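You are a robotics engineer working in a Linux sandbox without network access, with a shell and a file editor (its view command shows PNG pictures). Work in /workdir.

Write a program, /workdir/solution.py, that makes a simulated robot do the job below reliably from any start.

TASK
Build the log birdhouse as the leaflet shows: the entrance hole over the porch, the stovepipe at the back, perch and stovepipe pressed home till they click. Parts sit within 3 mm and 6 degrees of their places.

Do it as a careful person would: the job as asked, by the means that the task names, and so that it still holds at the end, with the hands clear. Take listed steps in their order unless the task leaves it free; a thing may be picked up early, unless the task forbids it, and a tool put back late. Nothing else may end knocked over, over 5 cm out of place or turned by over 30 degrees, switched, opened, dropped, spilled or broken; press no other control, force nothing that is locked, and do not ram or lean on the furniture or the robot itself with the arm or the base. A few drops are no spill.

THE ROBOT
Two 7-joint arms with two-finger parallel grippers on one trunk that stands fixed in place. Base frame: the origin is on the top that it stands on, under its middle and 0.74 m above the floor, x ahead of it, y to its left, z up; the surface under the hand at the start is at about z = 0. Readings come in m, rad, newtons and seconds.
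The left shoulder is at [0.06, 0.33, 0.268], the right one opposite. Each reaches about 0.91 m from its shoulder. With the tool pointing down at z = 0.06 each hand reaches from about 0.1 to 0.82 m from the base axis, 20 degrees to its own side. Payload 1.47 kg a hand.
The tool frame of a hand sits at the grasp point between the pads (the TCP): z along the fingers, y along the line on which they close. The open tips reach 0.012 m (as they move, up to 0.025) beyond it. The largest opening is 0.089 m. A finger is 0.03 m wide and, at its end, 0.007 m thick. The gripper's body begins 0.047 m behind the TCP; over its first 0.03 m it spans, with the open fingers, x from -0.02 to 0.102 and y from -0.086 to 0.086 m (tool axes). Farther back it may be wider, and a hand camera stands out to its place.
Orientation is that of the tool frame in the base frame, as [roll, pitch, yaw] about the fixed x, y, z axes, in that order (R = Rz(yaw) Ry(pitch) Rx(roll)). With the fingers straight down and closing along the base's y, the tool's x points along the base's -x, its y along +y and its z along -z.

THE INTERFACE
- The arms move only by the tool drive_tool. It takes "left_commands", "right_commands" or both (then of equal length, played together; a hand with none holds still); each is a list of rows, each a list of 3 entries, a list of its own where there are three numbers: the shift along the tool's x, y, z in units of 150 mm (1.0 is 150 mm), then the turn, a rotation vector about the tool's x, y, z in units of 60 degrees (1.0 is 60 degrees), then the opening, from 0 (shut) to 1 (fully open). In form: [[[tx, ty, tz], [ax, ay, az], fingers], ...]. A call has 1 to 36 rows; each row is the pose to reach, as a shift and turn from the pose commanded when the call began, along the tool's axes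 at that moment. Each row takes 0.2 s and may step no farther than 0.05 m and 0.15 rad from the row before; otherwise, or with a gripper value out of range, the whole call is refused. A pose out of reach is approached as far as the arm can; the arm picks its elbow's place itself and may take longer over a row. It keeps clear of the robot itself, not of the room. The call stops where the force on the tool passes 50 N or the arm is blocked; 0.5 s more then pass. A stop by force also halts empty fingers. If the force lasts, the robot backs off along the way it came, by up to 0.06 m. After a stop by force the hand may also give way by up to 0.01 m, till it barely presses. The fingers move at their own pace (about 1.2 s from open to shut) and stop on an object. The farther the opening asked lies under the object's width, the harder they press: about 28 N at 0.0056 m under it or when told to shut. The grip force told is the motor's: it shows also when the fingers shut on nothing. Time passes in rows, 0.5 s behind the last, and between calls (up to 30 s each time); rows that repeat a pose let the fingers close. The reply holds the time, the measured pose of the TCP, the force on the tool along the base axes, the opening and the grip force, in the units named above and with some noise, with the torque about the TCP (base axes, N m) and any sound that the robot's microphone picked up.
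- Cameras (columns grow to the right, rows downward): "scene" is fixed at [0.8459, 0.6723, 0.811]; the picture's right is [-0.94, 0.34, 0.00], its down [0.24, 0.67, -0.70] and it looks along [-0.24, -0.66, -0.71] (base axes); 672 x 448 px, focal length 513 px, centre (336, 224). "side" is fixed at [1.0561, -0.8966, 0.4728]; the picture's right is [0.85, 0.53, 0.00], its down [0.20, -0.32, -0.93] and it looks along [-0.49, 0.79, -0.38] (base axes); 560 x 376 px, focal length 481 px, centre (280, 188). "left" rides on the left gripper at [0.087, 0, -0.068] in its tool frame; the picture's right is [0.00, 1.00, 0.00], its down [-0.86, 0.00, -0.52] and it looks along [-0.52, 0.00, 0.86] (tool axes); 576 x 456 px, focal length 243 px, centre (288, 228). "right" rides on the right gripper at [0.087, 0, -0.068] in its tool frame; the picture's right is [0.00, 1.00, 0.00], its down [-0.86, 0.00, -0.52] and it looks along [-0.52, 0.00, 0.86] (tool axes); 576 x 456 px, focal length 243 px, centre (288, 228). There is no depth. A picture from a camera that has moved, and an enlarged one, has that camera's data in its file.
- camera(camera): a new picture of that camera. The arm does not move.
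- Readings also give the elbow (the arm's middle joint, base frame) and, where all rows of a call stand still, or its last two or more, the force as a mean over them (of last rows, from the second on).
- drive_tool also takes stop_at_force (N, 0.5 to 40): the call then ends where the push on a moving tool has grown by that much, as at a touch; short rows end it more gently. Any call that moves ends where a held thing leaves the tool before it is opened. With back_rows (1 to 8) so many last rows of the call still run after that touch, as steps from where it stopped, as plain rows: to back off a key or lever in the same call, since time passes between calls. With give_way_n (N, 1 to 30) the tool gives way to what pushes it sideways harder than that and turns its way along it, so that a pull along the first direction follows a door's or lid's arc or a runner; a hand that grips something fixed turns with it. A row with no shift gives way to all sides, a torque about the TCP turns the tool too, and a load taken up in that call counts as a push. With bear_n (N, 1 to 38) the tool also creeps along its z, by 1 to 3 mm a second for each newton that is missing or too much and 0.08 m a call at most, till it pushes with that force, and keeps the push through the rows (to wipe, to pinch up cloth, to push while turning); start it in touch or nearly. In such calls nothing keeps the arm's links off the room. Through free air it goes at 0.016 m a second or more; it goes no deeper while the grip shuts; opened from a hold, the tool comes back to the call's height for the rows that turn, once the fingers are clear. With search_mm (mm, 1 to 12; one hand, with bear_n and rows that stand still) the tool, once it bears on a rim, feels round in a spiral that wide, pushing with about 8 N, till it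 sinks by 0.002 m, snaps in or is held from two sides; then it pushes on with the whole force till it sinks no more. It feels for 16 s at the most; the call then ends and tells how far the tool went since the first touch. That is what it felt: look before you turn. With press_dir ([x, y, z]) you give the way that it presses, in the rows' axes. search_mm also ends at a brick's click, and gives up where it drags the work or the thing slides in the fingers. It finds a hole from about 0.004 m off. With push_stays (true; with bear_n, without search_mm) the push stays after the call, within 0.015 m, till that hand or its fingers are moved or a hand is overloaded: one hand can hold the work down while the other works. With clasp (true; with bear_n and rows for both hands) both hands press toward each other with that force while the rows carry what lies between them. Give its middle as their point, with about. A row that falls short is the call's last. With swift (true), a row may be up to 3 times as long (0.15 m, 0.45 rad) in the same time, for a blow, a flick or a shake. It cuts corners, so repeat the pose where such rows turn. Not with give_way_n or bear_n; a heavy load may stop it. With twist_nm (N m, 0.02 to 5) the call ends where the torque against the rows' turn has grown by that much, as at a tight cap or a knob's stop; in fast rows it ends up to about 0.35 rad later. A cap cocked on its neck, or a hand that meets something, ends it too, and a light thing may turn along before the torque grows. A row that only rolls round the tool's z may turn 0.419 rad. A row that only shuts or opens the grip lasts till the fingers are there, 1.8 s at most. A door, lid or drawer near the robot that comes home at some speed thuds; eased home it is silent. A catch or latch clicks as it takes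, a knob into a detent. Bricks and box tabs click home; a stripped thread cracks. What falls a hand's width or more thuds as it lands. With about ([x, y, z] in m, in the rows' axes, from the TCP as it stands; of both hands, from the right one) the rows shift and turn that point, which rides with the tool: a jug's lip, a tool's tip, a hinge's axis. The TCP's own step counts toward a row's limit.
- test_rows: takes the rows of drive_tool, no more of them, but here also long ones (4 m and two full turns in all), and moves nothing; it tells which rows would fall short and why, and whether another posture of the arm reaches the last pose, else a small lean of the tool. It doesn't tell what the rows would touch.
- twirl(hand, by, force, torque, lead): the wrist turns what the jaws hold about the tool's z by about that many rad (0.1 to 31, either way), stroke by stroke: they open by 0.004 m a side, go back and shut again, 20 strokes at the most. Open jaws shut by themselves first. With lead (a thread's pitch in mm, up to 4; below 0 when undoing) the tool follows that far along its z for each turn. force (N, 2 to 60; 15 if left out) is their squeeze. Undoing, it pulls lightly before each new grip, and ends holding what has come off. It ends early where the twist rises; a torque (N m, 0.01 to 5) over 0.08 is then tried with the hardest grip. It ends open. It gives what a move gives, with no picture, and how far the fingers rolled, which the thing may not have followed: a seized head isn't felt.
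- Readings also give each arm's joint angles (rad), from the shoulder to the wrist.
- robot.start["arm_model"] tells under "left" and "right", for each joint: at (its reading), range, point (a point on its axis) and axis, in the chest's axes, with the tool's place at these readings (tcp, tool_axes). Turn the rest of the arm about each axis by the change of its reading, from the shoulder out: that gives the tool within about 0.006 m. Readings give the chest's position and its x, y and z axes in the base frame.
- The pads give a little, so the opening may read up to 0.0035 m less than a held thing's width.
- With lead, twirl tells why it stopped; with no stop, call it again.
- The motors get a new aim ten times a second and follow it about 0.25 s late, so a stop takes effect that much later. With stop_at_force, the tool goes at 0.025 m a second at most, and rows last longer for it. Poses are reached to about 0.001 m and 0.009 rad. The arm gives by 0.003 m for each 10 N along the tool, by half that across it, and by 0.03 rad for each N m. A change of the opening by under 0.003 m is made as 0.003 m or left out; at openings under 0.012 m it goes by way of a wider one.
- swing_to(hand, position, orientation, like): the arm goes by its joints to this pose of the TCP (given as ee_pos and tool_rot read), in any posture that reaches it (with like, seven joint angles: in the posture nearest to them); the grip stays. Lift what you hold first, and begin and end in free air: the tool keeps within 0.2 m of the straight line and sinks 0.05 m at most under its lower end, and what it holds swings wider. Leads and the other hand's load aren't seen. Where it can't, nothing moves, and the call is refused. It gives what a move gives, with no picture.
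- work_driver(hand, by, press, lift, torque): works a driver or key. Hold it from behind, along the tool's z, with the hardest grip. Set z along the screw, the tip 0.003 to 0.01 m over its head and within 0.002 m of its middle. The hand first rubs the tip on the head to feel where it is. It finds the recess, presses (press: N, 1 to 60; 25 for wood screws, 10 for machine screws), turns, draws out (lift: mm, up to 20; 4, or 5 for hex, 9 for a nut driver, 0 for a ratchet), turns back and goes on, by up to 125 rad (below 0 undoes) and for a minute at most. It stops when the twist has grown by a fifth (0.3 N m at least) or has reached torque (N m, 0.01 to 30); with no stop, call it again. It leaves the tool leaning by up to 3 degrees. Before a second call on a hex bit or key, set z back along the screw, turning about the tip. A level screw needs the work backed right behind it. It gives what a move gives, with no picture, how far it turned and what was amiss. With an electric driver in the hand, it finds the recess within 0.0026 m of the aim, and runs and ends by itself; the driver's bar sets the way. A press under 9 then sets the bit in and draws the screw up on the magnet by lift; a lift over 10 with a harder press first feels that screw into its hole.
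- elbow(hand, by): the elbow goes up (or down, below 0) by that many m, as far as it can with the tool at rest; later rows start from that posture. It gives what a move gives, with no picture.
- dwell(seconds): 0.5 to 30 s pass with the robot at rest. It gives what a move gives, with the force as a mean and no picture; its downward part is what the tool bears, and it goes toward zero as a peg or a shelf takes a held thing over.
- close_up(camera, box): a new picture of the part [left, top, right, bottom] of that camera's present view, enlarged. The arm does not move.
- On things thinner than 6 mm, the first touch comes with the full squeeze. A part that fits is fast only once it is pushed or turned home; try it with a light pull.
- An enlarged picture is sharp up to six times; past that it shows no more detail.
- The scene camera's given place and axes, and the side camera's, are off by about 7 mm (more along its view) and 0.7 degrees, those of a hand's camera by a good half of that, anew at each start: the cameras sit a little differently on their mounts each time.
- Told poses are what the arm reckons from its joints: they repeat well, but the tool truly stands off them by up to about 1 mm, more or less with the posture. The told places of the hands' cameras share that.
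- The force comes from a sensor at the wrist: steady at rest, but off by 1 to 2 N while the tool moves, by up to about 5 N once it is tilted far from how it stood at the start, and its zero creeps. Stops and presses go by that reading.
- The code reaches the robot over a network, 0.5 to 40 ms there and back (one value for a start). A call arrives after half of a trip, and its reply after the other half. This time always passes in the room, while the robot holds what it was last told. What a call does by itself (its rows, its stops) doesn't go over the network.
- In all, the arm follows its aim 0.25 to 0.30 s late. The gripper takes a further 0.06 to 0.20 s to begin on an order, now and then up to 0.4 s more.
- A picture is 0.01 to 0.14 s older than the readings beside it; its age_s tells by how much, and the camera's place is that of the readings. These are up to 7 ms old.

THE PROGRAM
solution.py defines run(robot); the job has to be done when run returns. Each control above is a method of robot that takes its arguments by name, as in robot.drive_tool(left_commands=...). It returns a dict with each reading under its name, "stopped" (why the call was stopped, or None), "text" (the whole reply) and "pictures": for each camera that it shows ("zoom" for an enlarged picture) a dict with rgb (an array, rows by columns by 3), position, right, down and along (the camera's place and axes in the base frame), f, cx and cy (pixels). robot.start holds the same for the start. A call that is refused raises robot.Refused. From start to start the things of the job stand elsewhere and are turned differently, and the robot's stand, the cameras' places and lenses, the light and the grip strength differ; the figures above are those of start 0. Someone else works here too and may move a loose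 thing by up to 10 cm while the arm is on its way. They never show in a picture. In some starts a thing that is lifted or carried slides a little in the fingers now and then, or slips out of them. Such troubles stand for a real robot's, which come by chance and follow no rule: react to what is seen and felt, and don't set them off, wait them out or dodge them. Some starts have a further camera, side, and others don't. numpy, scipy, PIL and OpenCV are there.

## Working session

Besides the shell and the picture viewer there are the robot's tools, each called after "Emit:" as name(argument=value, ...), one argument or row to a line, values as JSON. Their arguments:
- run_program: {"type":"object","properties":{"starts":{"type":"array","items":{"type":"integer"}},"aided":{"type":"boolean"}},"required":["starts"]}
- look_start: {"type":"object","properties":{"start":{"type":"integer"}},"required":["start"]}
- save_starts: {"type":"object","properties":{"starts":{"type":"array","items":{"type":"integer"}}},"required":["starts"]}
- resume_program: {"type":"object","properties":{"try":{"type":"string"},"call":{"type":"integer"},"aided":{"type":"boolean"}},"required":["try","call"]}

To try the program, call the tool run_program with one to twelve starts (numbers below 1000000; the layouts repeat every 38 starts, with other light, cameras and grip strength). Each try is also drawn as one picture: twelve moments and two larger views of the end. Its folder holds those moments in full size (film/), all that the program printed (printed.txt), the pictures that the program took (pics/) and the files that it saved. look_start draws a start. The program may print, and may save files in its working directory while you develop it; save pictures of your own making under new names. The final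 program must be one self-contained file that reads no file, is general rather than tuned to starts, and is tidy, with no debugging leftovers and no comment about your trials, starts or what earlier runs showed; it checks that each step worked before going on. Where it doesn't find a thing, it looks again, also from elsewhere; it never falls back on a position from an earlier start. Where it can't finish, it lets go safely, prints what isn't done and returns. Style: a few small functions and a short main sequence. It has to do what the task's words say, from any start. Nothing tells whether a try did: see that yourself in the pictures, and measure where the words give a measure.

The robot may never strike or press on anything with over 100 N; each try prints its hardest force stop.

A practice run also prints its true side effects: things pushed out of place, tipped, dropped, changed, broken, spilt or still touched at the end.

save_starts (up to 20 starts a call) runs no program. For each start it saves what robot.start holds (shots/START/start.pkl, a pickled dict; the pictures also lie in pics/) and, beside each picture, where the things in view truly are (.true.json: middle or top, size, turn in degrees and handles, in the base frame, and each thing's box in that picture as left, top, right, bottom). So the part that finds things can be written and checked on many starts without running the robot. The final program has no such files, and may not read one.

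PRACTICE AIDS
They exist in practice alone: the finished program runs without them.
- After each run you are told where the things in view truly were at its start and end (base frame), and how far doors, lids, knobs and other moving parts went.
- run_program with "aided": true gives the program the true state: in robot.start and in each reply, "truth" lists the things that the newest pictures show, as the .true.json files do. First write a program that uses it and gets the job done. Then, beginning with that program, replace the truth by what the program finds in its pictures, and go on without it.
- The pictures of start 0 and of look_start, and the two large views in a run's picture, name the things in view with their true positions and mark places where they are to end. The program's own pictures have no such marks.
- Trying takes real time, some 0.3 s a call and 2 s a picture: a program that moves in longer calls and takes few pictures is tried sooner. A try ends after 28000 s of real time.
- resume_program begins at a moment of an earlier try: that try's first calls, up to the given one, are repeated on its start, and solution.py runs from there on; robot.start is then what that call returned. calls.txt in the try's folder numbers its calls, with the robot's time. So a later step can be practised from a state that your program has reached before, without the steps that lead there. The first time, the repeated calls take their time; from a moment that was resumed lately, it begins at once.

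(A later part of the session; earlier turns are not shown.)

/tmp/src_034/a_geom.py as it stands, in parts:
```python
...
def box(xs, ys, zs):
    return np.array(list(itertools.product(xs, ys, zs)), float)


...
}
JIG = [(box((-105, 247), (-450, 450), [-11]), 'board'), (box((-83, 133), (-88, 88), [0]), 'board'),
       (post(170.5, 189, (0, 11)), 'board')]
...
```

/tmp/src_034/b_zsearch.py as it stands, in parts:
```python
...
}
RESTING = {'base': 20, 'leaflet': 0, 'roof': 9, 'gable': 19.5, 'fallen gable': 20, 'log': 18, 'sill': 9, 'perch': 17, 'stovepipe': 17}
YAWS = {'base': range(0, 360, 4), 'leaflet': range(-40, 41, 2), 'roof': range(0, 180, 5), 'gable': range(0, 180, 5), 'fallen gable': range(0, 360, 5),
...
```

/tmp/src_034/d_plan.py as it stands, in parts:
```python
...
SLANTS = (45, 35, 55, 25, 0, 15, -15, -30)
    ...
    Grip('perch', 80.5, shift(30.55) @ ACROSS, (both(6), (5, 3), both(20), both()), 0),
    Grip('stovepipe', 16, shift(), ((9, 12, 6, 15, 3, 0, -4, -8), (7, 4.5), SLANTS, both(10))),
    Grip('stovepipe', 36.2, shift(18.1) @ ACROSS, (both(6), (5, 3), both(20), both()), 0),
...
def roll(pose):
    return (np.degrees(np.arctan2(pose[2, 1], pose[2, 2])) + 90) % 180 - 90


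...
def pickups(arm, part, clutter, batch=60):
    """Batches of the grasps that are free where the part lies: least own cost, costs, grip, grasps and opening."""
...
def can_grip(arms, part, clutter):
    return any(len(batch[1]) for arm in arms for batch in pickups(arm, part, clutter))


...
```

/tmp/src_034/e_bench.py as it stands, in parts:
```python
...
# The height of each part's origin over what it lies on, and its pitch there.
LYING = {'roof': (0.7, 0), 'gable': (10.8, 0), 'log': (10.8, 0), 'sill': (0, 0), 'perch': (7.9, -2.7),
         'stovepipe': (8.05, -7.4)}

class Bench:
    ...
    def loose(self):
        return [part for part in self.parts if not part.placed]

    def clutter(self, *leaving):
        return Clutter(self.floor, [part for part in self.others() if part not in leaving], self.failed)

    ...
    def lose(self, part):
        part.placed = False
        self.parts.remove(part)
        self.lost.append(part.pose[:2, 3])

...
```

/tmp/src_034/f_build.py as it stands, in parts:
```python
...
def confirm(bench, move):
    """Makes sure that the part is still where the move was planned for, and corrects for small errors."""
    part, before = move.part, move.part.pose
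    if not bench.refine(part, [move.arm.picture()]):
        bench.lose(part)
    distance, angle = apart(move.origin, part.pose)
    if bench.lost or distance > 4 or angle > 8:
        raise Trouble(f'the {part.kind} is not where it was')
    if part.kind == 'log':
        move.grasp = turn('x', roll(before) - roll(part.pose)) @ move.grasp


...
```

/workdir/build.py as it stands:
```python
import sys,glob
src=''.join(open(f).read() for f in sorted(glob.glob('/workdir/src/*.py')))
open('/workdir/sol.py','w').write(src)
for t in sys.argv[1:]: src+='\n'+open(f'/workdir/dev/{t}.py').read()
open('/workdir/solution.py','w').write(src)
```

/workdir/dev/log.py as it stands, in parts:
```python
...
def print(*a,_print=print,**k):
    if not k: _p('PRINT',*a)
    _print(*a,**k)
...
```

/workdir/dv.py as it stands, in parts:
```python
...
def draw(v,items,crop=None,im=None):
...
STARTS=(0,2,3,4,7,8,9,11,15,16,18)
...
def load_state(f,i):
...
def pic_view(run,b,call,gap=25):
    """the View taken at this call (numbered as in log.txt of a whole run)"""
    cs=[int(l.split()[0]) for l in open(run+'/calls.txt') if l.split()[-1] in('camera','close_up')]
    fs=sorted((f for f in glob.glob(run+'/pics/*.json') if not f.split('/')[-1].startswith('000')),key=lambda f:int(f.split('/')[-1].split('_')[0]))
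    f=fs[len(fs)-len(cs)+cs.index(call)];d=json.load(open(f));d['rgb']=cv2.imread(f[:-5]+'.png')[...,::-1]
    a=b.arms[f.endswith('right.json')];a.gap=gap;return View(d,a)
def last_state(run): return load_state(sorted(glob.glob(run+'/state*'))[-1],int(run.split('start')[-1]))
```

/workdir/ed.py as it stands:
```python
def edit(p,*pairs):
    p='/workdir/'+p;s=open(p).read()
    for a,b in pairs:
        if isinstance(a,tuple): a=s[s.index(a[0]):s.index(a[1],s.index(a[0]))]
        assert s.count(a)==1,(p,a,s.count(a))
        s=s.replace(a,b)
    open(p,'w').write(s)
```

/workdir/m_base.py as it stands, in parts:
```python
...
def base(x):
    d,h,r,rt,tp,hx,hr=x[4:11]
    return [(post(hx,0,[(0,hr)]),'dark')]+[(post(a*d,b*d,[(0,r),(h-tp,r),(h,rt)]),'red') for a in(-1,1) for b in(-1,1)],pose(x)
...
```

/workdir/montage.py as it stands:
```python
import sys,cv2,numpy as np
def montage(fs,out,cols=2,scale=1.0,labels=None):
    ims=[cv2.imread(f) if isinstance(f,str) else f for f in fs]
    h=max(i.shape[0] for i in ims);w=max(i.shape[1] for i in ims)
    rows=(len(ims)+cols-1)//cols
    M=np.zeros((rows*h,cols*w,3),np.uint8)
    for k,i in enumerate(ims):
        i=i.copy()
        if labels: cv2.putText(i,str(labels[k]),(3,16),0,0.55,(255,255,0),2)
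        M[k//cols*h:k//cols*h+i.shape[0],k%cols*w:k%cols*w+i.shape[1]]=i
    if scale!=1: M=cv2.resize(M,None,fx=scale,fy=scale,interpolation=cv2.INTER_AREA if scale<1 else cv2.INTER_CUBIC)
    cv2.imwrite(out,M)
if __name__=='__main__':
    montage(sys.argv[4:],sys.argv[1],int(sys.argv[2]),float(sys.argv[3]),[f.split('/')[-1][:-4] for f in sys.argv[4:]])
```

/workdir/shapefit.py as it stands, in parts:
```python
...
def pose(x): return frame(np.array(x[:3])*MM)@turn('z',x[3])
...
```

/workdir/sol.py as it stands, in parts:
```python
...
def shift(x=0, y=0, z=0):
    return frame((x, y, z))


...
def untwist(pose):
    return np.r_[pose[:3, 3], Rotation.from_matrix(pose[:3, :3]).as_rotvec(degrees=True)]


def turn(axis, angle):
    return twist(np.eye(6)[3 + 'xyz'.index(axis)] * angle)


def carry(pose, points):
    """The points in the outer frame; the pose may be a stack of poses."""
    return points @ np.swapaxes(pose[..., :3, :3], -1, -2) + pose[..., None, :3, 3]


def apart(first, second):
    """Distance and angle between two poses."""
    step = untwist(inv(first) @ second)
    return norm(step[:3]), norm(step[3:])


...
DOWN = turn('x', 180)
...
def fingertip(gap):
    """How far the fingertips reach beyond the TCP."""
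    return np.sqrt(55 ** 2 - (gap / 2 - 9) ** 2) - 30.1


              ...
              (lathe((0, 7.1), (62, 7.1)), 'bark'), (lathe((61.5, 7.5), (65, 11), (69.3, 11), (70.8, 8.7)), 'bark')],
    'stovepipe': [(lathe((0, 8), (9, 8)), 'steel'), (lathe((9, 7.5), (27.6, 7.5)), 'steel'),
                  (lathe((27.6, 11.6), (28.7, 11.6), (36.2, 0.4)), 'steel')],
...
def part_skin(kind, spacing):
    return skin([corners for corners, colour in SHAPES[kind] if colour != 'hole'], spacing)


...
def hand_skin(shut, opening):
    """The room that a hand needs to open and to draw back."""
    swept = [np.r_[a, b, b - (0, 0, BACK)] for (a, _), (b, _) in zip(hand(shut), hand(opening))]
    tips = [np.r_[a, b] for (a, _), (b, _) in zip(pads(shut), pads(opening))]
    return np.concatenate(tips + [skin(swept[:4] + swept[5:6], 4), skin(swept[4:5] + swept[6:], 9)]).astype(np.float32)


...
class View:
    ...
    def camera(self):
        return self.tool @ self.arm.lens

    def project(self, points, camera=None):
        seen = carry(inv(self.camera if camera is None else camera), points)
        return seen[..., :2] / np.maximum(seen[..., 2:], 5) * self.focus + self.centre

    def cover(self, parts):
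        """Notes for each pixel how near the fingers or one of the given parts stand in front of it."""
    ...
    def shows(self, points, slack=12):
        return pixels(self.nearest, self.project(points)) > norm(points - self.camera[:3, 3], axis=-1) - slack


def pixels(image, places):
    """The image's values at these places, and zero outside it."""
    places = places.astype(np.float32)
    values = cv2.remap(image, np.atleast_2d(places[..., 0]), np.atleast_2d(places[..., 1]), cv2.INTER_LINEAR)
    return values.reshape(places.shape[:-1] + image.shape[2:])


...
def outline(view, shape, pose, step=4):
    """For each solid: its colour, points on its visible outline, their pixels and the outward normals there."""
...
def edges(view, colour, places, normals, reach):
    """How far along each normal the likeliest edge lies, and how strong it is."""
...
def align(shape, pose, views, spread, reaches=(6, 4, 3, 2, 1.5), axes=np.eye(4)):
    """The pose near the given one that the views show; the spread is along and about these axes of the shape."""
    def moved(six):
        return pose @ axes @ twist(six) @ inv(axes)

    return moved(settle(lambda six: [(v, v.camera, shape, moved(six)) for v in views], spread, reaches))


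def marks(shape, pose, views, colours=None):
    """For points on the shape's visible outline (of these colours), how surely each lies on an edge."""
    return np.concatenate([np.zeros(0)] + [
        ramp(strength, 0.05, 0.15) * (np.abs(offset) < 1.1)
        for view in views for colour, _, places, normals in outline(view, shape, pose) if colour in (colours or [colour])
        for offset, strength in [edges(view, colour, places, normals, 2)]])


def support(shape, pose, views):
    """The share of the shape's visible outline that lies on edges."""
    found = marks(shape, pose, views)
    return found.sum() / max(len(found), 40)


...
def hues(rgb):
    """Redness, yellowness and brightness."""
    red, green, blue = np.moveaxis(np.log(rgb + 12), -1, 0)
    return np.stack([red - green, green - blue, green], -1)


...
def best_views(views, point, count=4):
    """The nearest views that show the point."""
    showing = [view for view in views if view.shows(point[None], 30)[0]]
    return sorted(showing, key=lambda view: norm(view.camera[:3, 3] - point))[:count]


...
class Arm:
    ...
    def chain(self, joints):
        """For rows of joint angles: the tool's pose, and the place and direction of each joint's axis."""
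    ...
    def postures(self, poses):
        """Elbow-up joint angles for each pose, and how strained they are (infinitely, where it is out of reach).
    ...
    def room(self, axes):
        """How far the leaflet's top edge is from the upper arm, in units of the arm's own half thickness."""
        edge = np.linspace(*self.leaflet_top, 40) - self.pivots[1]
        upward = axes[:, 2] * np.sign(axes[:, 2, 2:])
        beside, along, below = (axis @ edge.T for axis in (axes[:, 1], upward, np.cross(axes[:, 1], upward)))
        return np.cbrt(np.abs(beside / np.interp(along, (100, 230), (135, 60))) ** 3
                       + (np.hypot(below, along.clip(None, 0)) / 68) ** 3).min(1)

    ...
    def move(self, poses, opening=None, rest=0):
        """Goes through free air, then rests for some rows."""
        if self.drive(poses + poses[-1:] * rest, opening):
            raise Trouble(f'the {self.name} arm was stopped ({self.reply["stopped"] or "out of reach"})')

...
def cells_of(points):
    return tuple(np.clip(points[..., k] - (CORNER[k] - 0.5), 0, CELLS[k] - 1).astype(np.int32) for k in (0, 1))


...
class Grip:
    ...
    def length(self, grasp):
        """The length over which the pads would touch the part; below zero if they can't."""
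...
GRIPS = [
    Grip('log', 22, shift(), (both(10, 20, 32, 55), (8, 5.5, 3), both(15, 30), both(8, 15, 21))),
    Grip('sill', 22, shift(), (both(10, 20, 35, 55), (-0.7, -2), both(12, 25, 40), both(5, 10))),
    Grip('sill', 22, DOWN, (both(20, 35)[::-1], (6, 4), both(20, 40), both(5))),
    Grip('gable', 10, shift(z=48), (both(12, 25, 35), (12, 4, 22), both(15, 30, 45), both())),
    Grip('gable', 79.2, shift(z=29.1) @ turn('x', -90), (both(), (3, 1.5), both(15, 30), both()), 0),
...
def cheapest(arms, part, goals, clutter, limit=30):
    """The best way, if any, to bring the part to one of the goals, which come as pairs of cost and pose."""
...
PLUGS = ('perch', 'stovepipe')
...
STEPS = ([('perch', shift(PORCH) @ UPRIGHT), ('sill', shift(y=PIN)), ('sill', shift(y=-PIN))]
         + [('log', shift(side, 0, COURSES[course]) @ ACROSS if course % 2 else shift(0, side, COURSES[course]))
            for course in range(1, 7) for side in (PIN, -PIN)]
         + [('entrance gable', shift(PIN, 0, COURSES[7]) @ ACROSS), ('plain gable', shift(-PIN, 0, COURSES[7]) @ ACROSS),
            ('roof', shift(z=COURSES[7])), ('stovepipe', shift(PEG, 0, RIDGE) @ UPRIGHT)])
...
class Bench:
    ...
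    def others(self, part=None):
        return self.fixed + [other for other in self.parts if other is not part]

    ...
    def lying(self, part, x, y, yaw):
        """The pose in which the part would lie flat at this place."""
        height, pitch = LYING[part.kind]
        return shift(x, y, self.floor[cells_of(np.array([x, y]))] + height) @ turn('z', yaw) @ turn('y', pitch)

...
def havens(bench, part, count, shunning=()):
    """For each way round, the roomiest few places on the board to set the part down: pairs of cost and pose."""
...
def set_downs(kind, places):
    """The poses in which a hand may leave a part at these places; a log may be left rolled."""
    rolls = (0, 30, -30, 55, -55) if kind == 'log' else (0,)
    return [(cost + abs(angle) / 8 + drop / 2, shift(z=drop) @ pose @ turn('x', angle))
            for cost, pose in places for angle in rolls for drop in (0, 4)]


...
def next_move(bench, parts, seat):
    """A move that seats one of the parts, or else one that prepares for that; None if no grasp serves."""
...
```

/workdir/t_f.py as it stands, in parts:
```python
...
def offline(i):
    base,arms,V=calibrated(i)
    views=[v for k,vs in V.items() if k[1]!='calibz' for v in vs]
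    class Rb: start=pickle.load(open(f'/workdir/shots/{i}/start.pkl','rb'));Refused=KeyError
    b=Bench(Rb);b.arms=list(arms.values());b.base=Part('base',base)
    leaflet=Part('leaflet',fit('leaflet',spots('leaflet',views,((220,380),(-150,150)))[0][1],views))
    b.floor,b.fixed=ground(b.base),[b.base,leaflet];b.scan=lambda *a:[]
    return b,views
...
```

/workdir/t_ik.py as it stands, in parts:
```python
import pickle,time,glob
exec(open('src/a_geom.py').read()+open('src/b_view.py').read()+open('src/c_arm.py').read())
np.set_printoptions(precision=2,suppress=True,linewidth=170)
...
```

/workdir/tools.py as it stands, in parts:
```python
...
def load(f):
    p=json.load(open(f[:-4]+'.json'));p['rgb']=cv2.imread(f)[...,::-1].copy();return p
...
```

View /tmp/m.png

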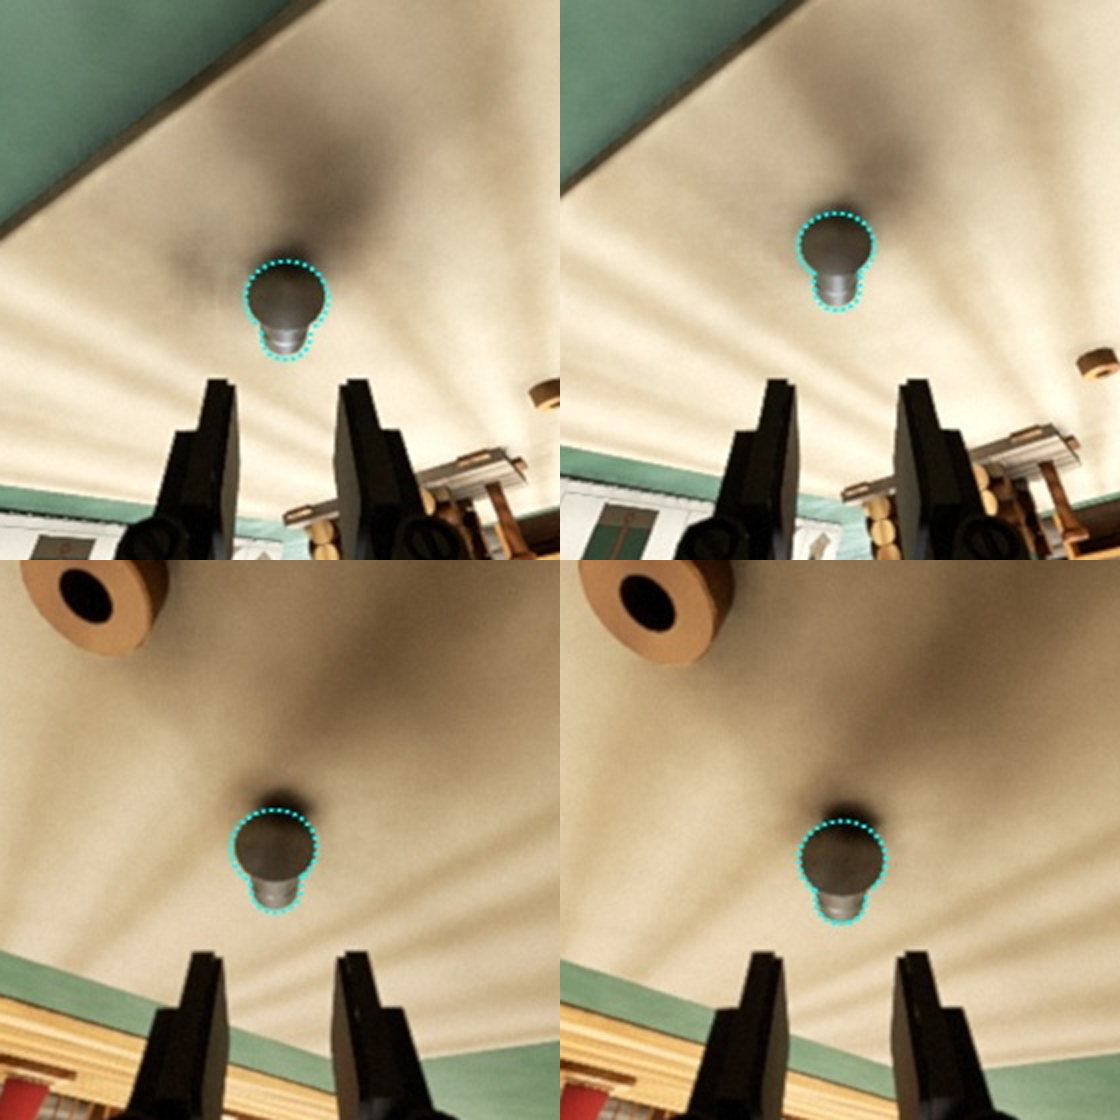

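```bash
cd /workdir && cat > t_h.py <<'E'
from dv import *
ims=[]
for R,ks,pos in(('runs/034_start9',(599,629),(560.5,320,17)),('runs/034_start0',(611,621),(560.8,201.6,17))):
    b=last_state(R);P=[p for p in b.parts if p.kind=='stovepipe'][0]
    for k in ks:
        v=pic_view(R,b,k,26)
        ax=v.camera[:3,3]-pos;T=b.lying(P,*pos[:2],np.degrees(np.arctan2(ax[1],ax[0])))
        T=align(P.shape,T,[v],(3,3,.3,.1,.1,3));print(k,T[:3,3],'%.2f'%support(P.shape,T,[v]),len(marks(P.shape,T,[v])))
        for c,_,pl,n in outline(v,P.shape,T): o,s=edges(v,c,pl,n,2);print('  ',o.round(1),s.round(2))
        ims.append(draw(v,[(P.shape,T)],300))
cv2.imwrite('/tmp/m.png',np.hstack(ims))
E
python3 t_h.py
```

```text
599 [563.47 322.3   17.41] 0.51 35
   [-0.9  0.2  0.4 -0.2 -0.1 -1.9 -0.7 -0.   1.4  1.9  0.4] [0.03 0.01 0.01 0.02 0.02 0.21 0.3  0.51 0.56 0.66 0.03]
   [-0.1 -0.3 -0.6 -0.8  0.2  0.1  1.7 -0.4  0.1 -1.9 -1.4 -0.9 -0.5  0.1  0.2  0.2  0.9  0.9  0.1  0.5  0.2  0.2  0.1  0.1] [1.29 1.25 1.28 1.35 0.46 0.04 0.02 0.07 0.04 0.99 1.   0.99 0.9  0.98 0.92 0.92 0.64 0.7  0.74 0.7  0.88 1.   1.06 1.18]
629 [562.65 322.16  17.37] 0.52 35
   [-0.2  1.2 -0.  -2.1 -1.7 -1.1 -0.5  0.2  1.1  0.9  0.9 -1.4 -1.9] [0.01 0.01 0.03 0.71 0.24 0.16 0.49 0.71 0.68 0.74 0.66 0.84 0.86]
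   [ 0.3 -0.1 -0.3 -0.4  0.4  1.6  0.3 -2.1 -2.  -1.5 -1.  -0.6 -0.4 -0.1  0.2  0.5  0.4  0.2  0.6  0.2  0.1  0.1] [1.05 1.2  1.28 1.18 0.13 0.04 0.04 0.9  0.98 0.88 0.87 0.79 0.94 0.86 0.84 0.59 0.46 0.42 0.51 0.77 0.91 1.11]
611 [562.89 200.07  17.29] 0.48 36
   [ 0.7  1.1  0.4 -0.5 -1.  -1.5 -1.9  1.  -0.   0.9 -2.1] [0.78 0.65 0.62 0.48 0.37 0.36 0.52 0.02 0.02 0.02 0.76]
   [-2.1 -2.1  0.1 -2.2 -0.2 -0.6 -1.1 -1.1 -0.7 -0.3  0.   0.1  0.3  0.2  0.4  0.5  1.1 -0.1 -2.2 -1.7 -2.2  0.1 -0.3 -0.7 -1.5] [0.95 0.93 0.06 0.   0.03 0.47 0.86 0.89 0.89 1.17 0.95 0.9  0.73 1.   0.86 0.64 0.48 0.22 0.   0.28 0.   1.01 1.05 0.95 0.96]
621 [562.48 199.82  17.3 ] 0.45 38
   [ 0.3  0.4  0.1 -0.6 -1.3 -1.6 -2.  -2.2 -2.2 -2.2  1.8 -1.4] [0.77 0.72 0.71 0.55 0.35 0.27 0.42 0.57 0.55 0.51 0.01 0.67]
   [-2.1  0.4  1.6 -0.1  1.  -2.2 -1.5 -1.3 -1.1 -0.4 -0.4  0.1  0.4  0.5  0.6  0.7  1.2 -1.6 -2.2 -0.9 -1.   0.4 -0.1 -0.4 -0.9 -1.5] [0.87 0.06 0.01 0.03 0.01 0.   0.87 1.04 0.97 1.1  1.05 0.98 0.87 1.04 1.09 1.17 0.48 0.46 0.   0.15 0.13 0.45 1.06 1.02 1.1  0.93]
```

View /tmp/m.png

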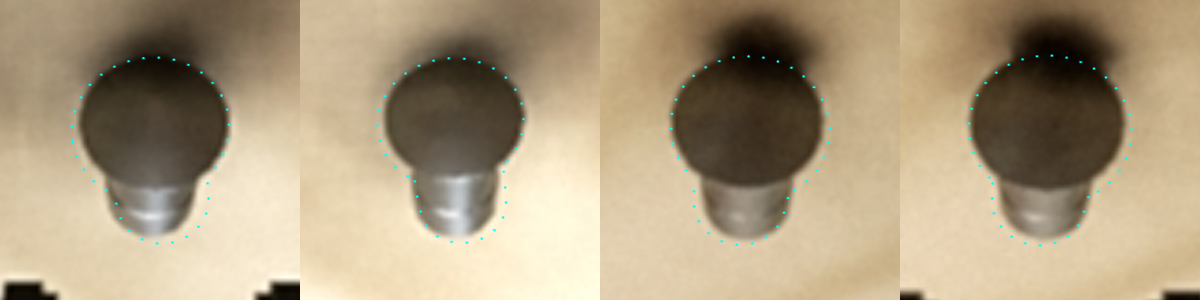

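```bash
cd /workdir && cat > t_h.py <<'E'
from t_f import *
for i in STARTS:
    b0,views=offline(i);b=load_state(f'v/state{i}.pkl',i);out=[]
    for P in b.parts:
        if P.kind in PLUGS:
            vs=best_views(views,P.pose[:3,3],10)
            for v in vs: v.cover(b.others(P))
            T=align(P.shape,P.pose,vs,(3,3,3,.01,5,4),(4,3,2,1.5,1.5));mid=carry(T,np.array([[18 if P.kind=='stovepipe' else 35,0,0]]))[0]
            fl=b.floor[cells_of(mid)];out.append('%s z0 %.1f mid %.1f pitch %.1f sup %.2f/%.2f'%(P.kind,T[2,3]-fl,mid[2]-fl,np.degrees(np.arcsin(T[2,0])),support(P.shape,T,vs),support(P.shape,P.pose,vs)))
    print(i,sorted(out),flush=True)
E
python3 t_h.py
```

```text
0 ['perch z0 6.8 mid 8.6 pitch 3.0 sup 0.93/0.90', 'stovepipe z0 6.5 mid 8.8 pitch 7.1 sup 0.88/0.80']
2 ['perch z0 6.7 mid 8.2 pitch 2.4 sup 0.96/0.93', 'stovepipe z0 6.0 mid 8.4 pitch 7.7 sup 0.92/0.79']
3 ['perch z0 6.6 mid 7.9 pitch 2.2 sup 0.96/0.90', 'stovepipe z0 7.0 mid 9.4 pitch 7.5 sup 0.91/0.88']
4 ['perch z0 8.0 mid 9.1 pitch 1.9 sup 0.71/0.67', 'stovepipe z0 4.3 mid 6.9 pitch 8.4 sup 0.69/0.68']
7 ['perch z0 5.8 mid 7.2 pitch 2.2 sup 0.90/0.81', 'stovepipe z0 6.2 mid 8.7 pitch 8.1 sup 0.73/0.56']
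8 ['perch z0 6.8 mid 8.1 pitch 2.2 sup 0.87/0.75', 'stovepipe z0 5.6 mid 7.9 pitch 7.4 sup 0.81/0.72']
9 ['perch z0 6.9 mid 8.6 pitch 2.7 sup 0.92/0.94', 'stovepipe z0 6.0 mid 8.5 pitch 7.9 sup 0.84/0.84']
11 ['perch z0 6.4 mid 8.2 pitch 3.0 sup 0.90/0.83', 'stovepipe z0 6.2 mid 8.5 pitch 7.2 sup 0.84/0.69']
15 ['perch z0 6.5 mid 8.2 pitch 2.9 sup 0.90/0.86', 'stovepipe z0 6.2 mid 8.8 pitch 8.1 sup 0.95/0.79']
16 ['perch z0 6.5 mid 8.3 pitch 2.8 sup 0.90/0.83', 'stovepipe z0 7.1 mid 9.0 pitch 5.9 sup 0.97/0.93']
18 ['perch z0 6.7 mid 8.5 pitch 2.9 sup 0.92/0.88', 'stovepipe z0 6.6 mid 8.9 pitch 7.1 sup 0.91/0.80']
```

```bash
cd /workdir && python3 - <<'E'
from ed import edit
edit('src/e_bench.py',("'perch': (7.9, -2.7)","'perch': (6.8, -2.7)"),("(8.05, -7.4)","(6.4, -7.4)"))
edit('src/d_plan.py',("(7, 4.5), SLANTS","(6, 4.5), SLANTS"))
edit('src/b_zsearch.py',("'perch': 17, 'stovepipe': 17}","'perch': 16, 'stovepipe': 16}"))
edit('src/f_build.py',('''        bench.lose(part)
    distance, angle = apart(move.origin''','''        bench.lose(part)
        bench.failed.append(move.origin @ move.grasp)
    distance, angle = apart(move.origin'''))
E
python3 build.py; cat > t_h.py <<'E'
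from dv import *
R='runs/034_start18';b=last_state(R);P=[p for p in b.loose() if p.kind=='log'][0];print(untwist(P.pose),roll(P.pose))
s=pickle.load(open(sorted(glob.glob(R+'/state*'))[0],'rb'))
vs=[pic_view(R,b,c,g) for c,n,t,g in s['views']];vs=best_views(vs,P.pose[:3,3],3)
ims=[draw(v,[(P.shape,P.pose)],380) for v in vs]
cl=b.clutter(P)
print('can',can_grip(b.arms,P,cl))
for a in b.arms:
    for l,c,g,some,o in pickups(a,P,cl):
        if len(c): print(a.name,round(l,1),len(c),c.min().round(1),o,untwist(some[c.argmin()]@DOWN))
R='runs/034_start0';b=load_state(R+'/state0099.pkl' if 0 else sorted(glob.glob(R+'/state*'))[2],0);P=[p for p in b.loose() if p.kind=='sill'][0];print(untwist(P.pose),roll(P.pose))
s=pickle.load(open(sorted(glob.glob(R+'/state*'))[0],'rb'))
vs=[pic_view(R,b,c,g) for c,n,t,g in s['views']];vs=best_views(vs,P.pose[:3,3],3)
ims+=[draw(v,[(P.shape,P.pose)],380) for v in vs];cl=b.clutter(P)
for a in b.arms:
    print(a.leaflet_top)
    for l,c,g,some,o in pickups(a,P,cl):
        if len(c): print(a.name,round(l,1),len(c),c.min().round(1),o,untwist(some[c.argmin()]@DOWN))
cv2.imwrite('/tmp/m.png',np.vstack([np.hstack(ims[:3]),np.hstack(ims[3:])]))
E
python3 t_h.py
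```

```text
[ 730.26 -312.45   10.76  -67.31  -71.11   71.9 ] -89.3648967529354
can True
right 1.6 2 5.3 32 [  -0.    -21.68   -2.8     0.   -135.19  118.84]
right 1.6 2 6.3 27 [  -0.    -21.68   -2.8     0.   -135.19  118.84]
right 2.0 4 5.6 32 [  10.    -21.68   -2.8     0.   -135.19  118.84]
right 2.0 4 6.6 27 [  10.    -21.68   -2.8     0.   -135.19  118.84]
right 2.2 2 5.7 32 [ -5.23 -23.8   -3.08  96.75  11.2   12.74]
right 2.2 2 6.7 27 [ -5.23 -23.8   -3.08  96.75  11.2   12.74]
right 2.4 4 6.0 32 [  20.    -21.68   -2.8     0.   -135.19  118.84]
right 2.4 4 7.0 27 [  20.    -21.68   -2.8     0.   -135.19  118.84]
right 2.6 2 6.2 32 [  4.77 -23.8   -3.08  96.75  11.2   12.74]
right 2.6 2 7.2 27 [  4.77 -23.8   -3.08  96.75  11.2   12.74]
right 2.7 2 6.0 32 [-15.23 -23.8   -3.08  96.75  11.2   12.74]
right 2.7 2 7.0 27 [-15.23 -23.8   -3.08  96.75  11.2   12.74]
right 2.8 2 6.5 32 [  32.    -21.68   -2.8     0.   -135.19  118.84]
right 2.8 2 7.5 27 [  32.    -21.68   -2.8     0.   -135.19  118.84]
right 3.0 5 6.3 32 [-25.23 -23.8   -3.08  96.75  11.2   12.74]
right 3.0 5 7.3 27 [-25.23 -23.8   -3.08  96.75  11.2   12.74]
right 3.2 2 9.3 32 [  0.91 -24.37  -3.15  94.9   22.35  25.43]
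right 3.2 2 10.3 27 [  0.91 -24.37  -3.15  94.9   22.35  25.43]
right 3.4 4 6.8 32 [ -37.23  -23.8    -3.08  -14.61  126.26 -110.99]
right 3.4 4 7.8 27 [ -37.23  -23.8    -3.08  -14.61  126.26 -110.99]
right 3.6 2 8.3 32 [ -9.09 -24.37  -3.15  94.9   22.35  25.43]
right 3.6 2 9.3 27 [ -9.09 -24.37  -3.15  94.9   22.35  25.43]
right 3.8 2 9.5 32 [ 55.   -21.68  -2.8   97.36   0.     0.  ]
right 3.8 2 10.5 27 [ 55.   -21.68  -2.8   97.36   0.     0.  ]
right 4.0 2 8.0 32 [-19.09 -24.37  -3.15  94.9   22.35  25.43]
right 4.0 2 9.0 27 [-19.09 -24.37  -3.15  94.9   22.35  25.43]
right 4.4 4 7.8 32 [ -60.23  -23.8    -3.08  -14.61  126.26 -110.99]
right 4.4 4 8.8 27 [ -60.23  -23.8    -3.08  -14.61  126.26 -110.99]
right 4.6 2 8.3 32 [-31.09 -24.37  -3.15  94.9   22.35  25.43]
right 4.6 2 9.3 27 [-31.09 -24.37  -3.15  94.9   22.35  25.43]
right 5.0 2 8.3 32 [-54.09 -24.37  -3.15  94.9   22.35  25.43]
right 5.0 2 9.3 27 [-54.09 -24.37  -3.15  94.9   22.35  25.43]
right 5.6 2 12.6 32 [  54.09  -24.37   -3.15  -27.45 -116.54  102.45]
right 5.6 2 13.6 27 [  54.09  -24.37   -3.15  -27.45 -116.54  102.45]
[712.13   1.64   6.87  10.15   9.15  96.23] 12.036815135335317
[[ 140.07 -157.4   262.3 ]
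 [ 151.02  262.45  262.29]]
left 12.2 4 28.8 32 [ 53.85   5.13  29.11  38.35  15.13 172.99]
left 12.2 4 29.8 27 [ 53.85   5.13  29.11  38.35  15.13 172.99]
[[ 140.07 -157.4   262.3 ]
 [ 151.02  262.45  262.29]]
right 12.2 1 16.8 32 [ 50.02   4.82  27.33  -9.59 -39.9    3.49]
right 12.2 1 17.8 27 [ 50.02   4.82  27.33  -9.59 -39.9    3.49]
```

View /tmp/m.png

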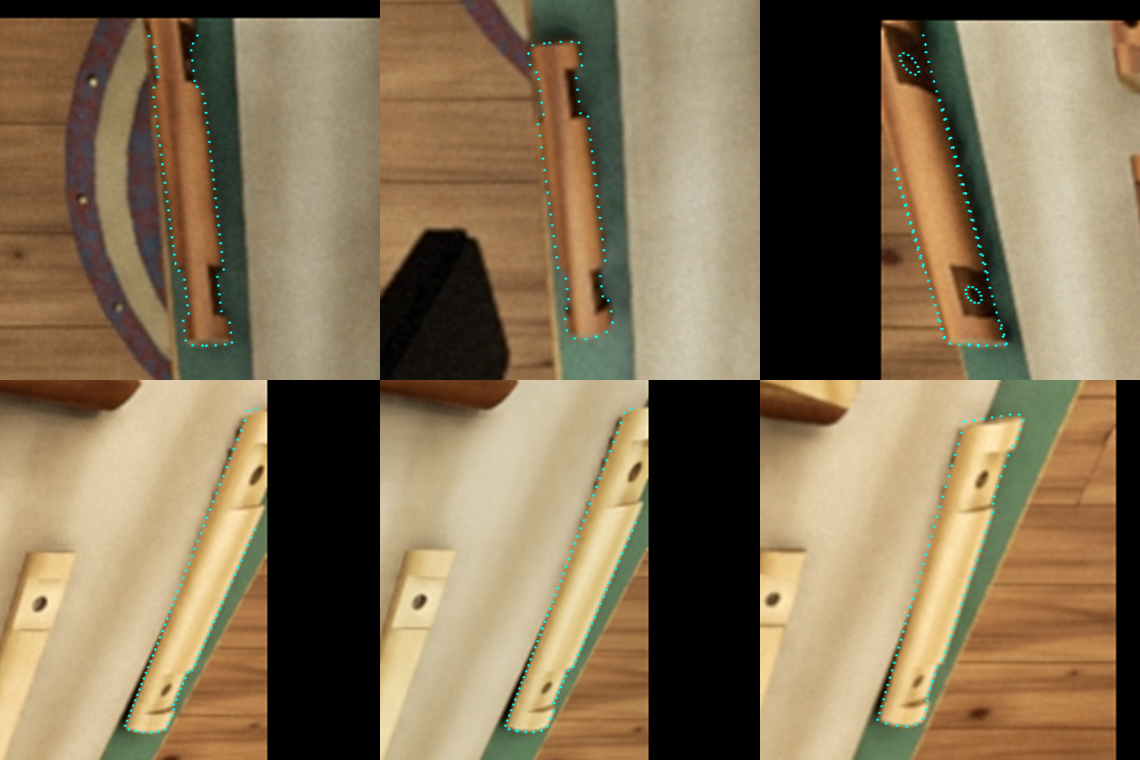

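```bash
cd /workdir && cat > t_h.py <<'E'
from t_f import *
for i in STARTS:
    b,views=offline(i);B=b.base.pose;res={}
    for tag,p0,p1,n in(('front',(247,-400),(247,400),(1,0)),('back',(-105,-400),(-105,400),(-1,0)),('left',(-80,450),(220,450),(0,1)),('right',(-80,-450),(220,-450),(0,-1))):
        pts=np.c_[np.linspace(p0,p1,80),np.full(80,-11)];n=np.r_[n,0];o=[]
        for v in views:
            st=np.arange(-20,20.1,.5);W=carry(B,(pts[:,None]+st[:,None]*n).reshape(-1,3));ok=v.shows(W,0).reshape(80,-1).all(1)
            eye=carry(inv(B),v.camera[None,:3,3])[0];ok&=((eye-pts)@n<0)&(norm(eye-pts,axis=1)<420)
            rgb=pixels(v.rgb,v.project(W).reshape(80,-1,2));g=np.log(rgb[...,0]+12)
            d=g[:,:-2]-g[:,2:];gr=hues(rgb)[:,-1,0]-hues(rgb)[:,0,0]<-.15
            o+=list(st[1:-1][d.argmax(1)][ok&gr])
        res[tag]=(len(o),np.percentile(o,(25,50,75)) if o else None)
    print(i,res,flush=True)
E
python3 t_h.py | sed 's/array//g'
```

```text
0 {'front': (294, ([-8.5, -7.5,  2. ])), 'back': (348, ([-6.5, -6. , -5.5])), 'left': (0, None), 'right': (151, ([-1.5, -1. , -1. ]))}
2 {'front': (307, ([-9.5, -8.5, -7.5])), 'back': (376, ([-6.5, -6. , -5.5])), 'left': (0, None), 'right': (160, ([-1. , -1. , -0.5]))}
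3 {'front': (273, ([-9.5, -9. , -8. ])), 'back': (380, ([-6.5, -6. , -5.5])), 'left': (92, ([-2. , -2. , -1.5])), 'right': (0, None)}
4 {'front': (266, ([-9.5, -7.5, -6. ])), 'back': (381, ([-8. , -6.5, -5. ])), 'left': (0, None), 'right': (160, ([-2.5, -2. , -0.5]))}
7 {'front': (254, ([-9.88, -9.  , -8.  ])), 'back': (367, ([-6.5, -5.5, -4.5])), 'left': (83, ([-0.5, -0.5, -0.5])), 'right': (160, ([-1.5, -1. ,  0. ]))}
8 {'front': (302, ([-9. , -8. , -6.5])), 'back': (371, ([-6.5, -6. , -5. ])), 'left': (99, ([-2. , -1.5, -0.5])), 'right': (0, None)}
9 {'front': (283, ([-9. , -8. , -7.5])), 'back': (340, ([-6.62, -6.5 , -6.  ])), 'left': (0, None), 'right': (160, ([-1.5, -1. , -1. ]))}
11 {'front': (303, ([-8.5, -7. , -4.5])), 'back': (260, ([-7. , -6. , -5.5])), 'left': (0, None), 'right': (160, ([-1.5, -1. , -0.5]))}
15 {'front': (305, ([-9. , -8.5, -7.5])), 'back': (311, ([-6.5, -6. , -5.5])), 'left': (110, ([-1. , -0.5,  0. ])), 'right': (158, ([0. , 0.5, 0.5]))}
16 {'front': (260, ([-9. , -8.5, -8. ])), 'back': (306, ([-6.5, -6. , -5.5])), 'left': (106, ([-1., -1., -1.])), 'right': (0, None)}
18 {'front': (273, ([-8.5, -8. , -7. ])), 'back': (352, ([-7. , -6.5, -5.5])), 'left': (0, None), 'right': (139, ([-1. , -0.5,  0. ]))}
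```

```bash
cd /workdir && python3 - <<'E'
from ed import edit
edit('src/a_geom.py',("box((-105, 247), (-450, 450), [-11])","box((-99.5, 239.5), (-450, 450), [-11])"))
E
python3 build.py; cat > t_h.py <<'E'
from dv import *
def show(m): print(m and (m.part.kind,m.arm.name,round(m.cost,1),m.seat is not None,m.goal[:3,3],round(roll(m.goal)),untwist(m.grasp@DOWN)),flush=True)
R='runs/034_start18';b=last_state(R);P=[p for p in b.loose() if p.kind=='log'][0];seat=b.base.pose@STEPS[14][1]
t=time.time();show(next_move(b,[P],seat));print(time.time()-t)
H=havens(b,P,3);print([(round(c,1),*T[:2,3].astype(int).tolist(),round(np.degrees(np.arctan2(T[1,0],T[0,0])))) for c,T in H])
t=time.time();show(cheapest(b.arms,P,set_downs('log',H),b.clutter(P)));print(time.time()-t)
for R,k in(('runs/034_start0',2),('runs/034_start9',2)):
    b=load_state(sorted(glob.glob(R+'/state*'))[k],int(R[-1]));P=[p for p in b.loose() if p.kind=='sill'][0]
    t=time.time();show(next_move(b,[P],b.base.pose@STEPS[2][1]));print(time.time()-t)
E
python3 t_h.py
```

```text
('log', 'right', np.float64(13.4), False, array([ 560.  , -380.  ,   19.83]), -55, array([  -0.  ,  -21.05,    5.89,    0.  , -108.78,  143.41]))
28.835254430770874
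[(np.float64(0.6), 560, -310, 0), (np.float64(0.6), 560, -310, 30), (np.float64(0.6), 560, -310, 60), (np.float64(0.6), 560, -310, 90), (np.float64(0.6), 560, -310, 120), (np.float64(0.6), 560, -310, 150), (np.float64(0.6), 560, -310, 180), (np.float64(0.6), 560, -310, -150), (np.float64(0.6), 560, -310, -120), (np.float64(0.6), 560, -310, -90), (np.float64(0.6), 560, -310, -60), (np.float64(0.6), 560, -310, -30), (np.float64(0.6), 560, -380, 0), (np.float64(0.6), 560, -380, 30), (np.float64(0.6), 560, -380, 60), (np.float64(0.6), 560, -380, 90), (np.float64(0.6), 560, -380, 120), (np.float64(0.6), 560, -380, 150), (np.float64(0.6), 560, -380, 180), (np.float64(0.6), 560, -380, -150), (np.float64(0.6), 560, -380, -120), (np.float64(0.6), 560, -380, -90), (np.float64(0.6), 560, -380, -60), (np.float64(0.6), 560, -380, -30), (np.float64(0.6), 560, -240, 0), (np.float64(0.6), 560, -240, 30), (np.float64(0.6), 560, -240, 150), (np.float64(0.6), 560, -240, 180), (np.float64(0.6), 560, -240, -150), (np.float64(0.6), 560, -240, -30), (np.float64(0.7), 520, -250, 60), (np.float64(0.7), 520, -250, 90), (np.float64(0.7), 520, -250, 120), (np.float64(0.7), 520, -250, -120), (np.float64(0.7), 520, -250, -90), (np.float64(0.7), 520, -250, -60)]
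('log', 'right', np.float64(12.7), False, array([ 560.  , -310.  ,   19.83]), -55, array([  -0.  ,  -21.05,    5.89,    0.  , -108.78,  143.41]))
68.5496973991394
('sill', 'left', np.float64(34.0), False, array([650.  , -50.  ,  12.99]), 0, array([ 53.85,   5.13,  29.11,  38.35,  15.13, 172.99]))
6.549259185791016
('sill', 'right', np.float64(10.3), False, array([480.  ,  90.  ,   8.99]), 0, array([-53.85,   0.  ,  28.26,  -0.  , -25.  ,  -0.  ]))
6.524485111236572
```

```bash
cd /workdir && cat > t_h.py <<'E'
from dv import *
R='runs/034_start0';b=load_state(sorted(glob.glob(R+'/state*'))[2],0);P=[p for p in b.loose() if p.kind=='sill'][0];cl=b.clutter(P)
print(P.pose);g=GRIPS[1]
S=carry(P.pose,part_skin('sill',2.5));print('pen',(b.floor[cells_of(S)]-S[:,2]).max())
for a in b.arms:
  for place in(0,35*a.side,55*a.side):
    for pitch in(25,40,55):
      out=[]
      for lean in(0,-5,-10):
        for flip in(0,180):
          pi=pitch*a.side
          G=(shift(place) @ turn('x', lean) @ shift(z=4 +0.7) @ turn('y', pi)@ shift(-11 * np.sign(pi)) @ turn('z', flip) @ DOWN @ shift(z=4 - fingertip(22)))
          T=P.pose@G;q,s=a.postures(T[None]);W=carry(T,hand_skin(22,27));d=cl.margins[0][0][cells_of(W)]-W[:,2]
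          out.append('%4.1f r%.2f q%.2f d%.1f L%2.0f'%(s[0],a.room(a.chain(q)[2])[0],q[0,3],d.max(),g.length(G)))
      print(a.name[0],place,pitch,' | '.join(out))
E
python3 t_h.py
```

```text
[[ -0.11  -0.97   0.21 712.13]
 [  0.99  -0.12   0.     1.64]
 [  0.02   0.21   0.98   6.87]
 [  0.     0.     0.     1.  ]]
pen 0.5322137488400323
l 0 25  inf r0.37 q0.39 d-0.6 L 3 |  inf r0.37 q0.39 d-0.6 L 3 |  inf r0.69 q0.81 d0.4 L 7 |  inf r0.69 q0.81 d0.4 L 7 |  inf r0.85 q1.02 d1.3 L 9 |  inf r0.85 q1.03 d1.3 L 9
l 0 40  inf r0.68 q0.89 d-0.6 L 3 |  inf r0.68 q0.89 d-0.6 L 3 |  inf r0.81 q1.05 d0.3 L 5 |  inf r0.81 q1.05 d0.3 L 5 |  inf r0.91 q1.18 d1.3 L 6 |  inf r0.91 q1.18 d1.3 L 6
l 0 55  inf r0.72 q1.06 d26.0 L 2 |  inf r0.72 q1.06 d-0.6 L 2 |  inf r0.80 q1.16 d24.3 L 4 |  inf r0.80 q1.16 d0.4 L 4 |  inf r0.87 q1.24 d24.1 L 4 |  inf r0.87 q1.24 d1.3 L 4
l 35 25  inf r0.61 q0.71 d-1.4 L 7 |  inf r0.61 q0.71 d-1.4 L 7 |  inf r0.82 q0.97 d-0.4 L 7 |  inf r0.82 q0.97 d-0.4 L 7 |  inf r0.95 q1.15 d0.5 L 9 |  inf r0.95 q1.15 d0.5 L 9
l 35 40  inf r0.77 q1.00 d-1.4 L 6 |  inf r0.77 q1.00 d-1.4 L 6 |  inf r0.88 q1.15 d-0.5 L 6 |  inf r0.88 q1.15 d-0.5 L 6 | 16.5 r0.97 q1.26 d0.5 L 6 | 16.5 r0.97 q1.26 d0.5 L 6
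l 35 55  inf r0.77 q1.14 d25.2 L 4 |  inf r0.77 q1.14 d-1.4 L 4 |  inf r0.85 q1.23 d24.5 L 4 |  inf r0.85 q1.23 d-0.4 L 4 |  inf r0.91 q1.31 d23.6 L 5 |  inf r0.91 q1.31 d0.5 L 5
l 55 25  inf r0.70 q0.82 d-1.8 L10 |  inf r0.70 q0.82 d-1.8 L10 |  inf r0.87 q1.04 d-0.9 L 7 |  inf r0.87 q1.05 d-0.9 L 7 | 14.6 r0.99 q1.21 d0.1 L10 | 14.5 r0.99 q1.21 d0.1 L10
l 55 40  inf r0.81 q1.06 d-1.9 L 7 |  inf r0.81 q1.06 d-1.9 L 7 |  inf r0.91 q1.19 d-0.9 L 6 |  inf r0.91 q1.19 d-0.9 L 6 | 13.5 r1.00 q1.30 d0.0 L 7 | 13.5 r1.00 q1.31 d0.0 L 7
l 55 55  inf r0.79 q1.17 d24.7 L 6 |  inf r0.79 q1.17 d-1.8 L 6 |  inf r0.87 q1.26 d24.0 L 3 |  inf r0.87 q1.26 d-0.9 L 3 |  inf r0.93 q1.34 d23.2 L 4 |  inf r0.93 q1.34 d0.1 L 4
r 0 25  inf r1.30 q0.77 d-0.6 L 5 |  inf r1.30 q0.77 d-0.6 L 5 |  inf r1.17 q0.31 d0.4 L 7 |  inf r1.17 q0.31 d0.4 L 7 |  2.1 r1.22 q0.80 d1.3 L 9 |  2.1 r1.22 q0.80 d1.3 L 9
r 0 40  inf r1.90 q0.15 d-0.6 L 3 |  inf r1.90 q0.16 d-0.6 L 3 |  3.5 r1.18 q0.61 d0.3 L 5 |  3.5 r1.18 q0.61 d0.3 L 5 |  1.6 r1.23 q0.89 d1.3 L 6 |  1.6 r1.23 q0.89 d1.3 L 6
r 0 55  inf r1.20 q0.35 d-0.6 L 2 |  inf r1.20 q0.36 d22.7 L 2 |  3.1 r1.19 q0.69 d0.4 L 4 |  3.0 r1.19 q0.69 d22.0 L 4 |  1.9 r1.20 q0.88 d1.3 L 4 |  1.8 r1.20 q0.88 d21.1 L 4
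r -35 25  inf r1.23 q0.78 d-0.2 L 5 |  inf r1.23 q0.78 d-0.2 L 5 |  inf r1.18 q0.39 d1.2 L 7 |  inf r1.18 q0.39 d1.2 L 7 |  1.4 r1.26 q0.88 d2.1 L 9 |  1.4 r1.26 q0.88 d2.1 L 9
r -35 40  inf r1.20 q0.23 d0.2 L 6 |  inf r1.20 q0.23 d0.2 L 6 |  3.0 r1.19 q0.68 d1.1 L 6 |  3.0 r1.19 q0.68 d1.1 L 6 |  1.5 r1.24 q0.93 d2.1 L 6 |  1.4 r1.24 q0.93 d2.1 L 6
r -35 55  inf r1.20 q0.36 d-0.2 L 4 |  inf r1.20 q0.36 d23.5 L 4 |  2.9 r1.19 q0.71 d1.2 L 4 |  2.9 r1.19 q0.71 d22.8 L 4 |  1.7 r1.21 q0.90 d2.1 L 5 |  1.6 r1.21 q0.90 d21.9 L 5
r -55 25  inf r1.19 q0.48 d0.0 L10 |  inf r1.19 q0.48 d0.0 L10 |  inf r1.19 q0.53 d1.2 L 7 |  inf r1.19 q0.54 d1.2 L 7 |  1.2 r1.27 q0.91 d2.5 L 7 |  1.2 r1.27 q0.91 d2.5 L 7
r -55 40  inf r1.20 q0.24 d0.0 L 7 |  inf r1.20 q0.24 d0.0 L 7 |  2.9 r1.20 q0.70 d1.2 L 6 |  2.8 r1.20 q0.70 d1.2 L 6 |  1.4 r1.24 q0.94 d2.4 L 4 |  1.4 r1.24 q0.94 d2.4 L 4
r -55 55  inf r1.20 q0.36 d0.1 L 6 |  inf r1.20 q0.36 d23.9 L 6 |  3.0 r1.20 q0.70 d1.2 L 3 |  2.9 r1.20 q0.70 d23.3 L 3 |  1.8 r1.21 q0.89 d2.4 L 3 |  1.7 r1.21 q0.89 d22.4 L 3
```

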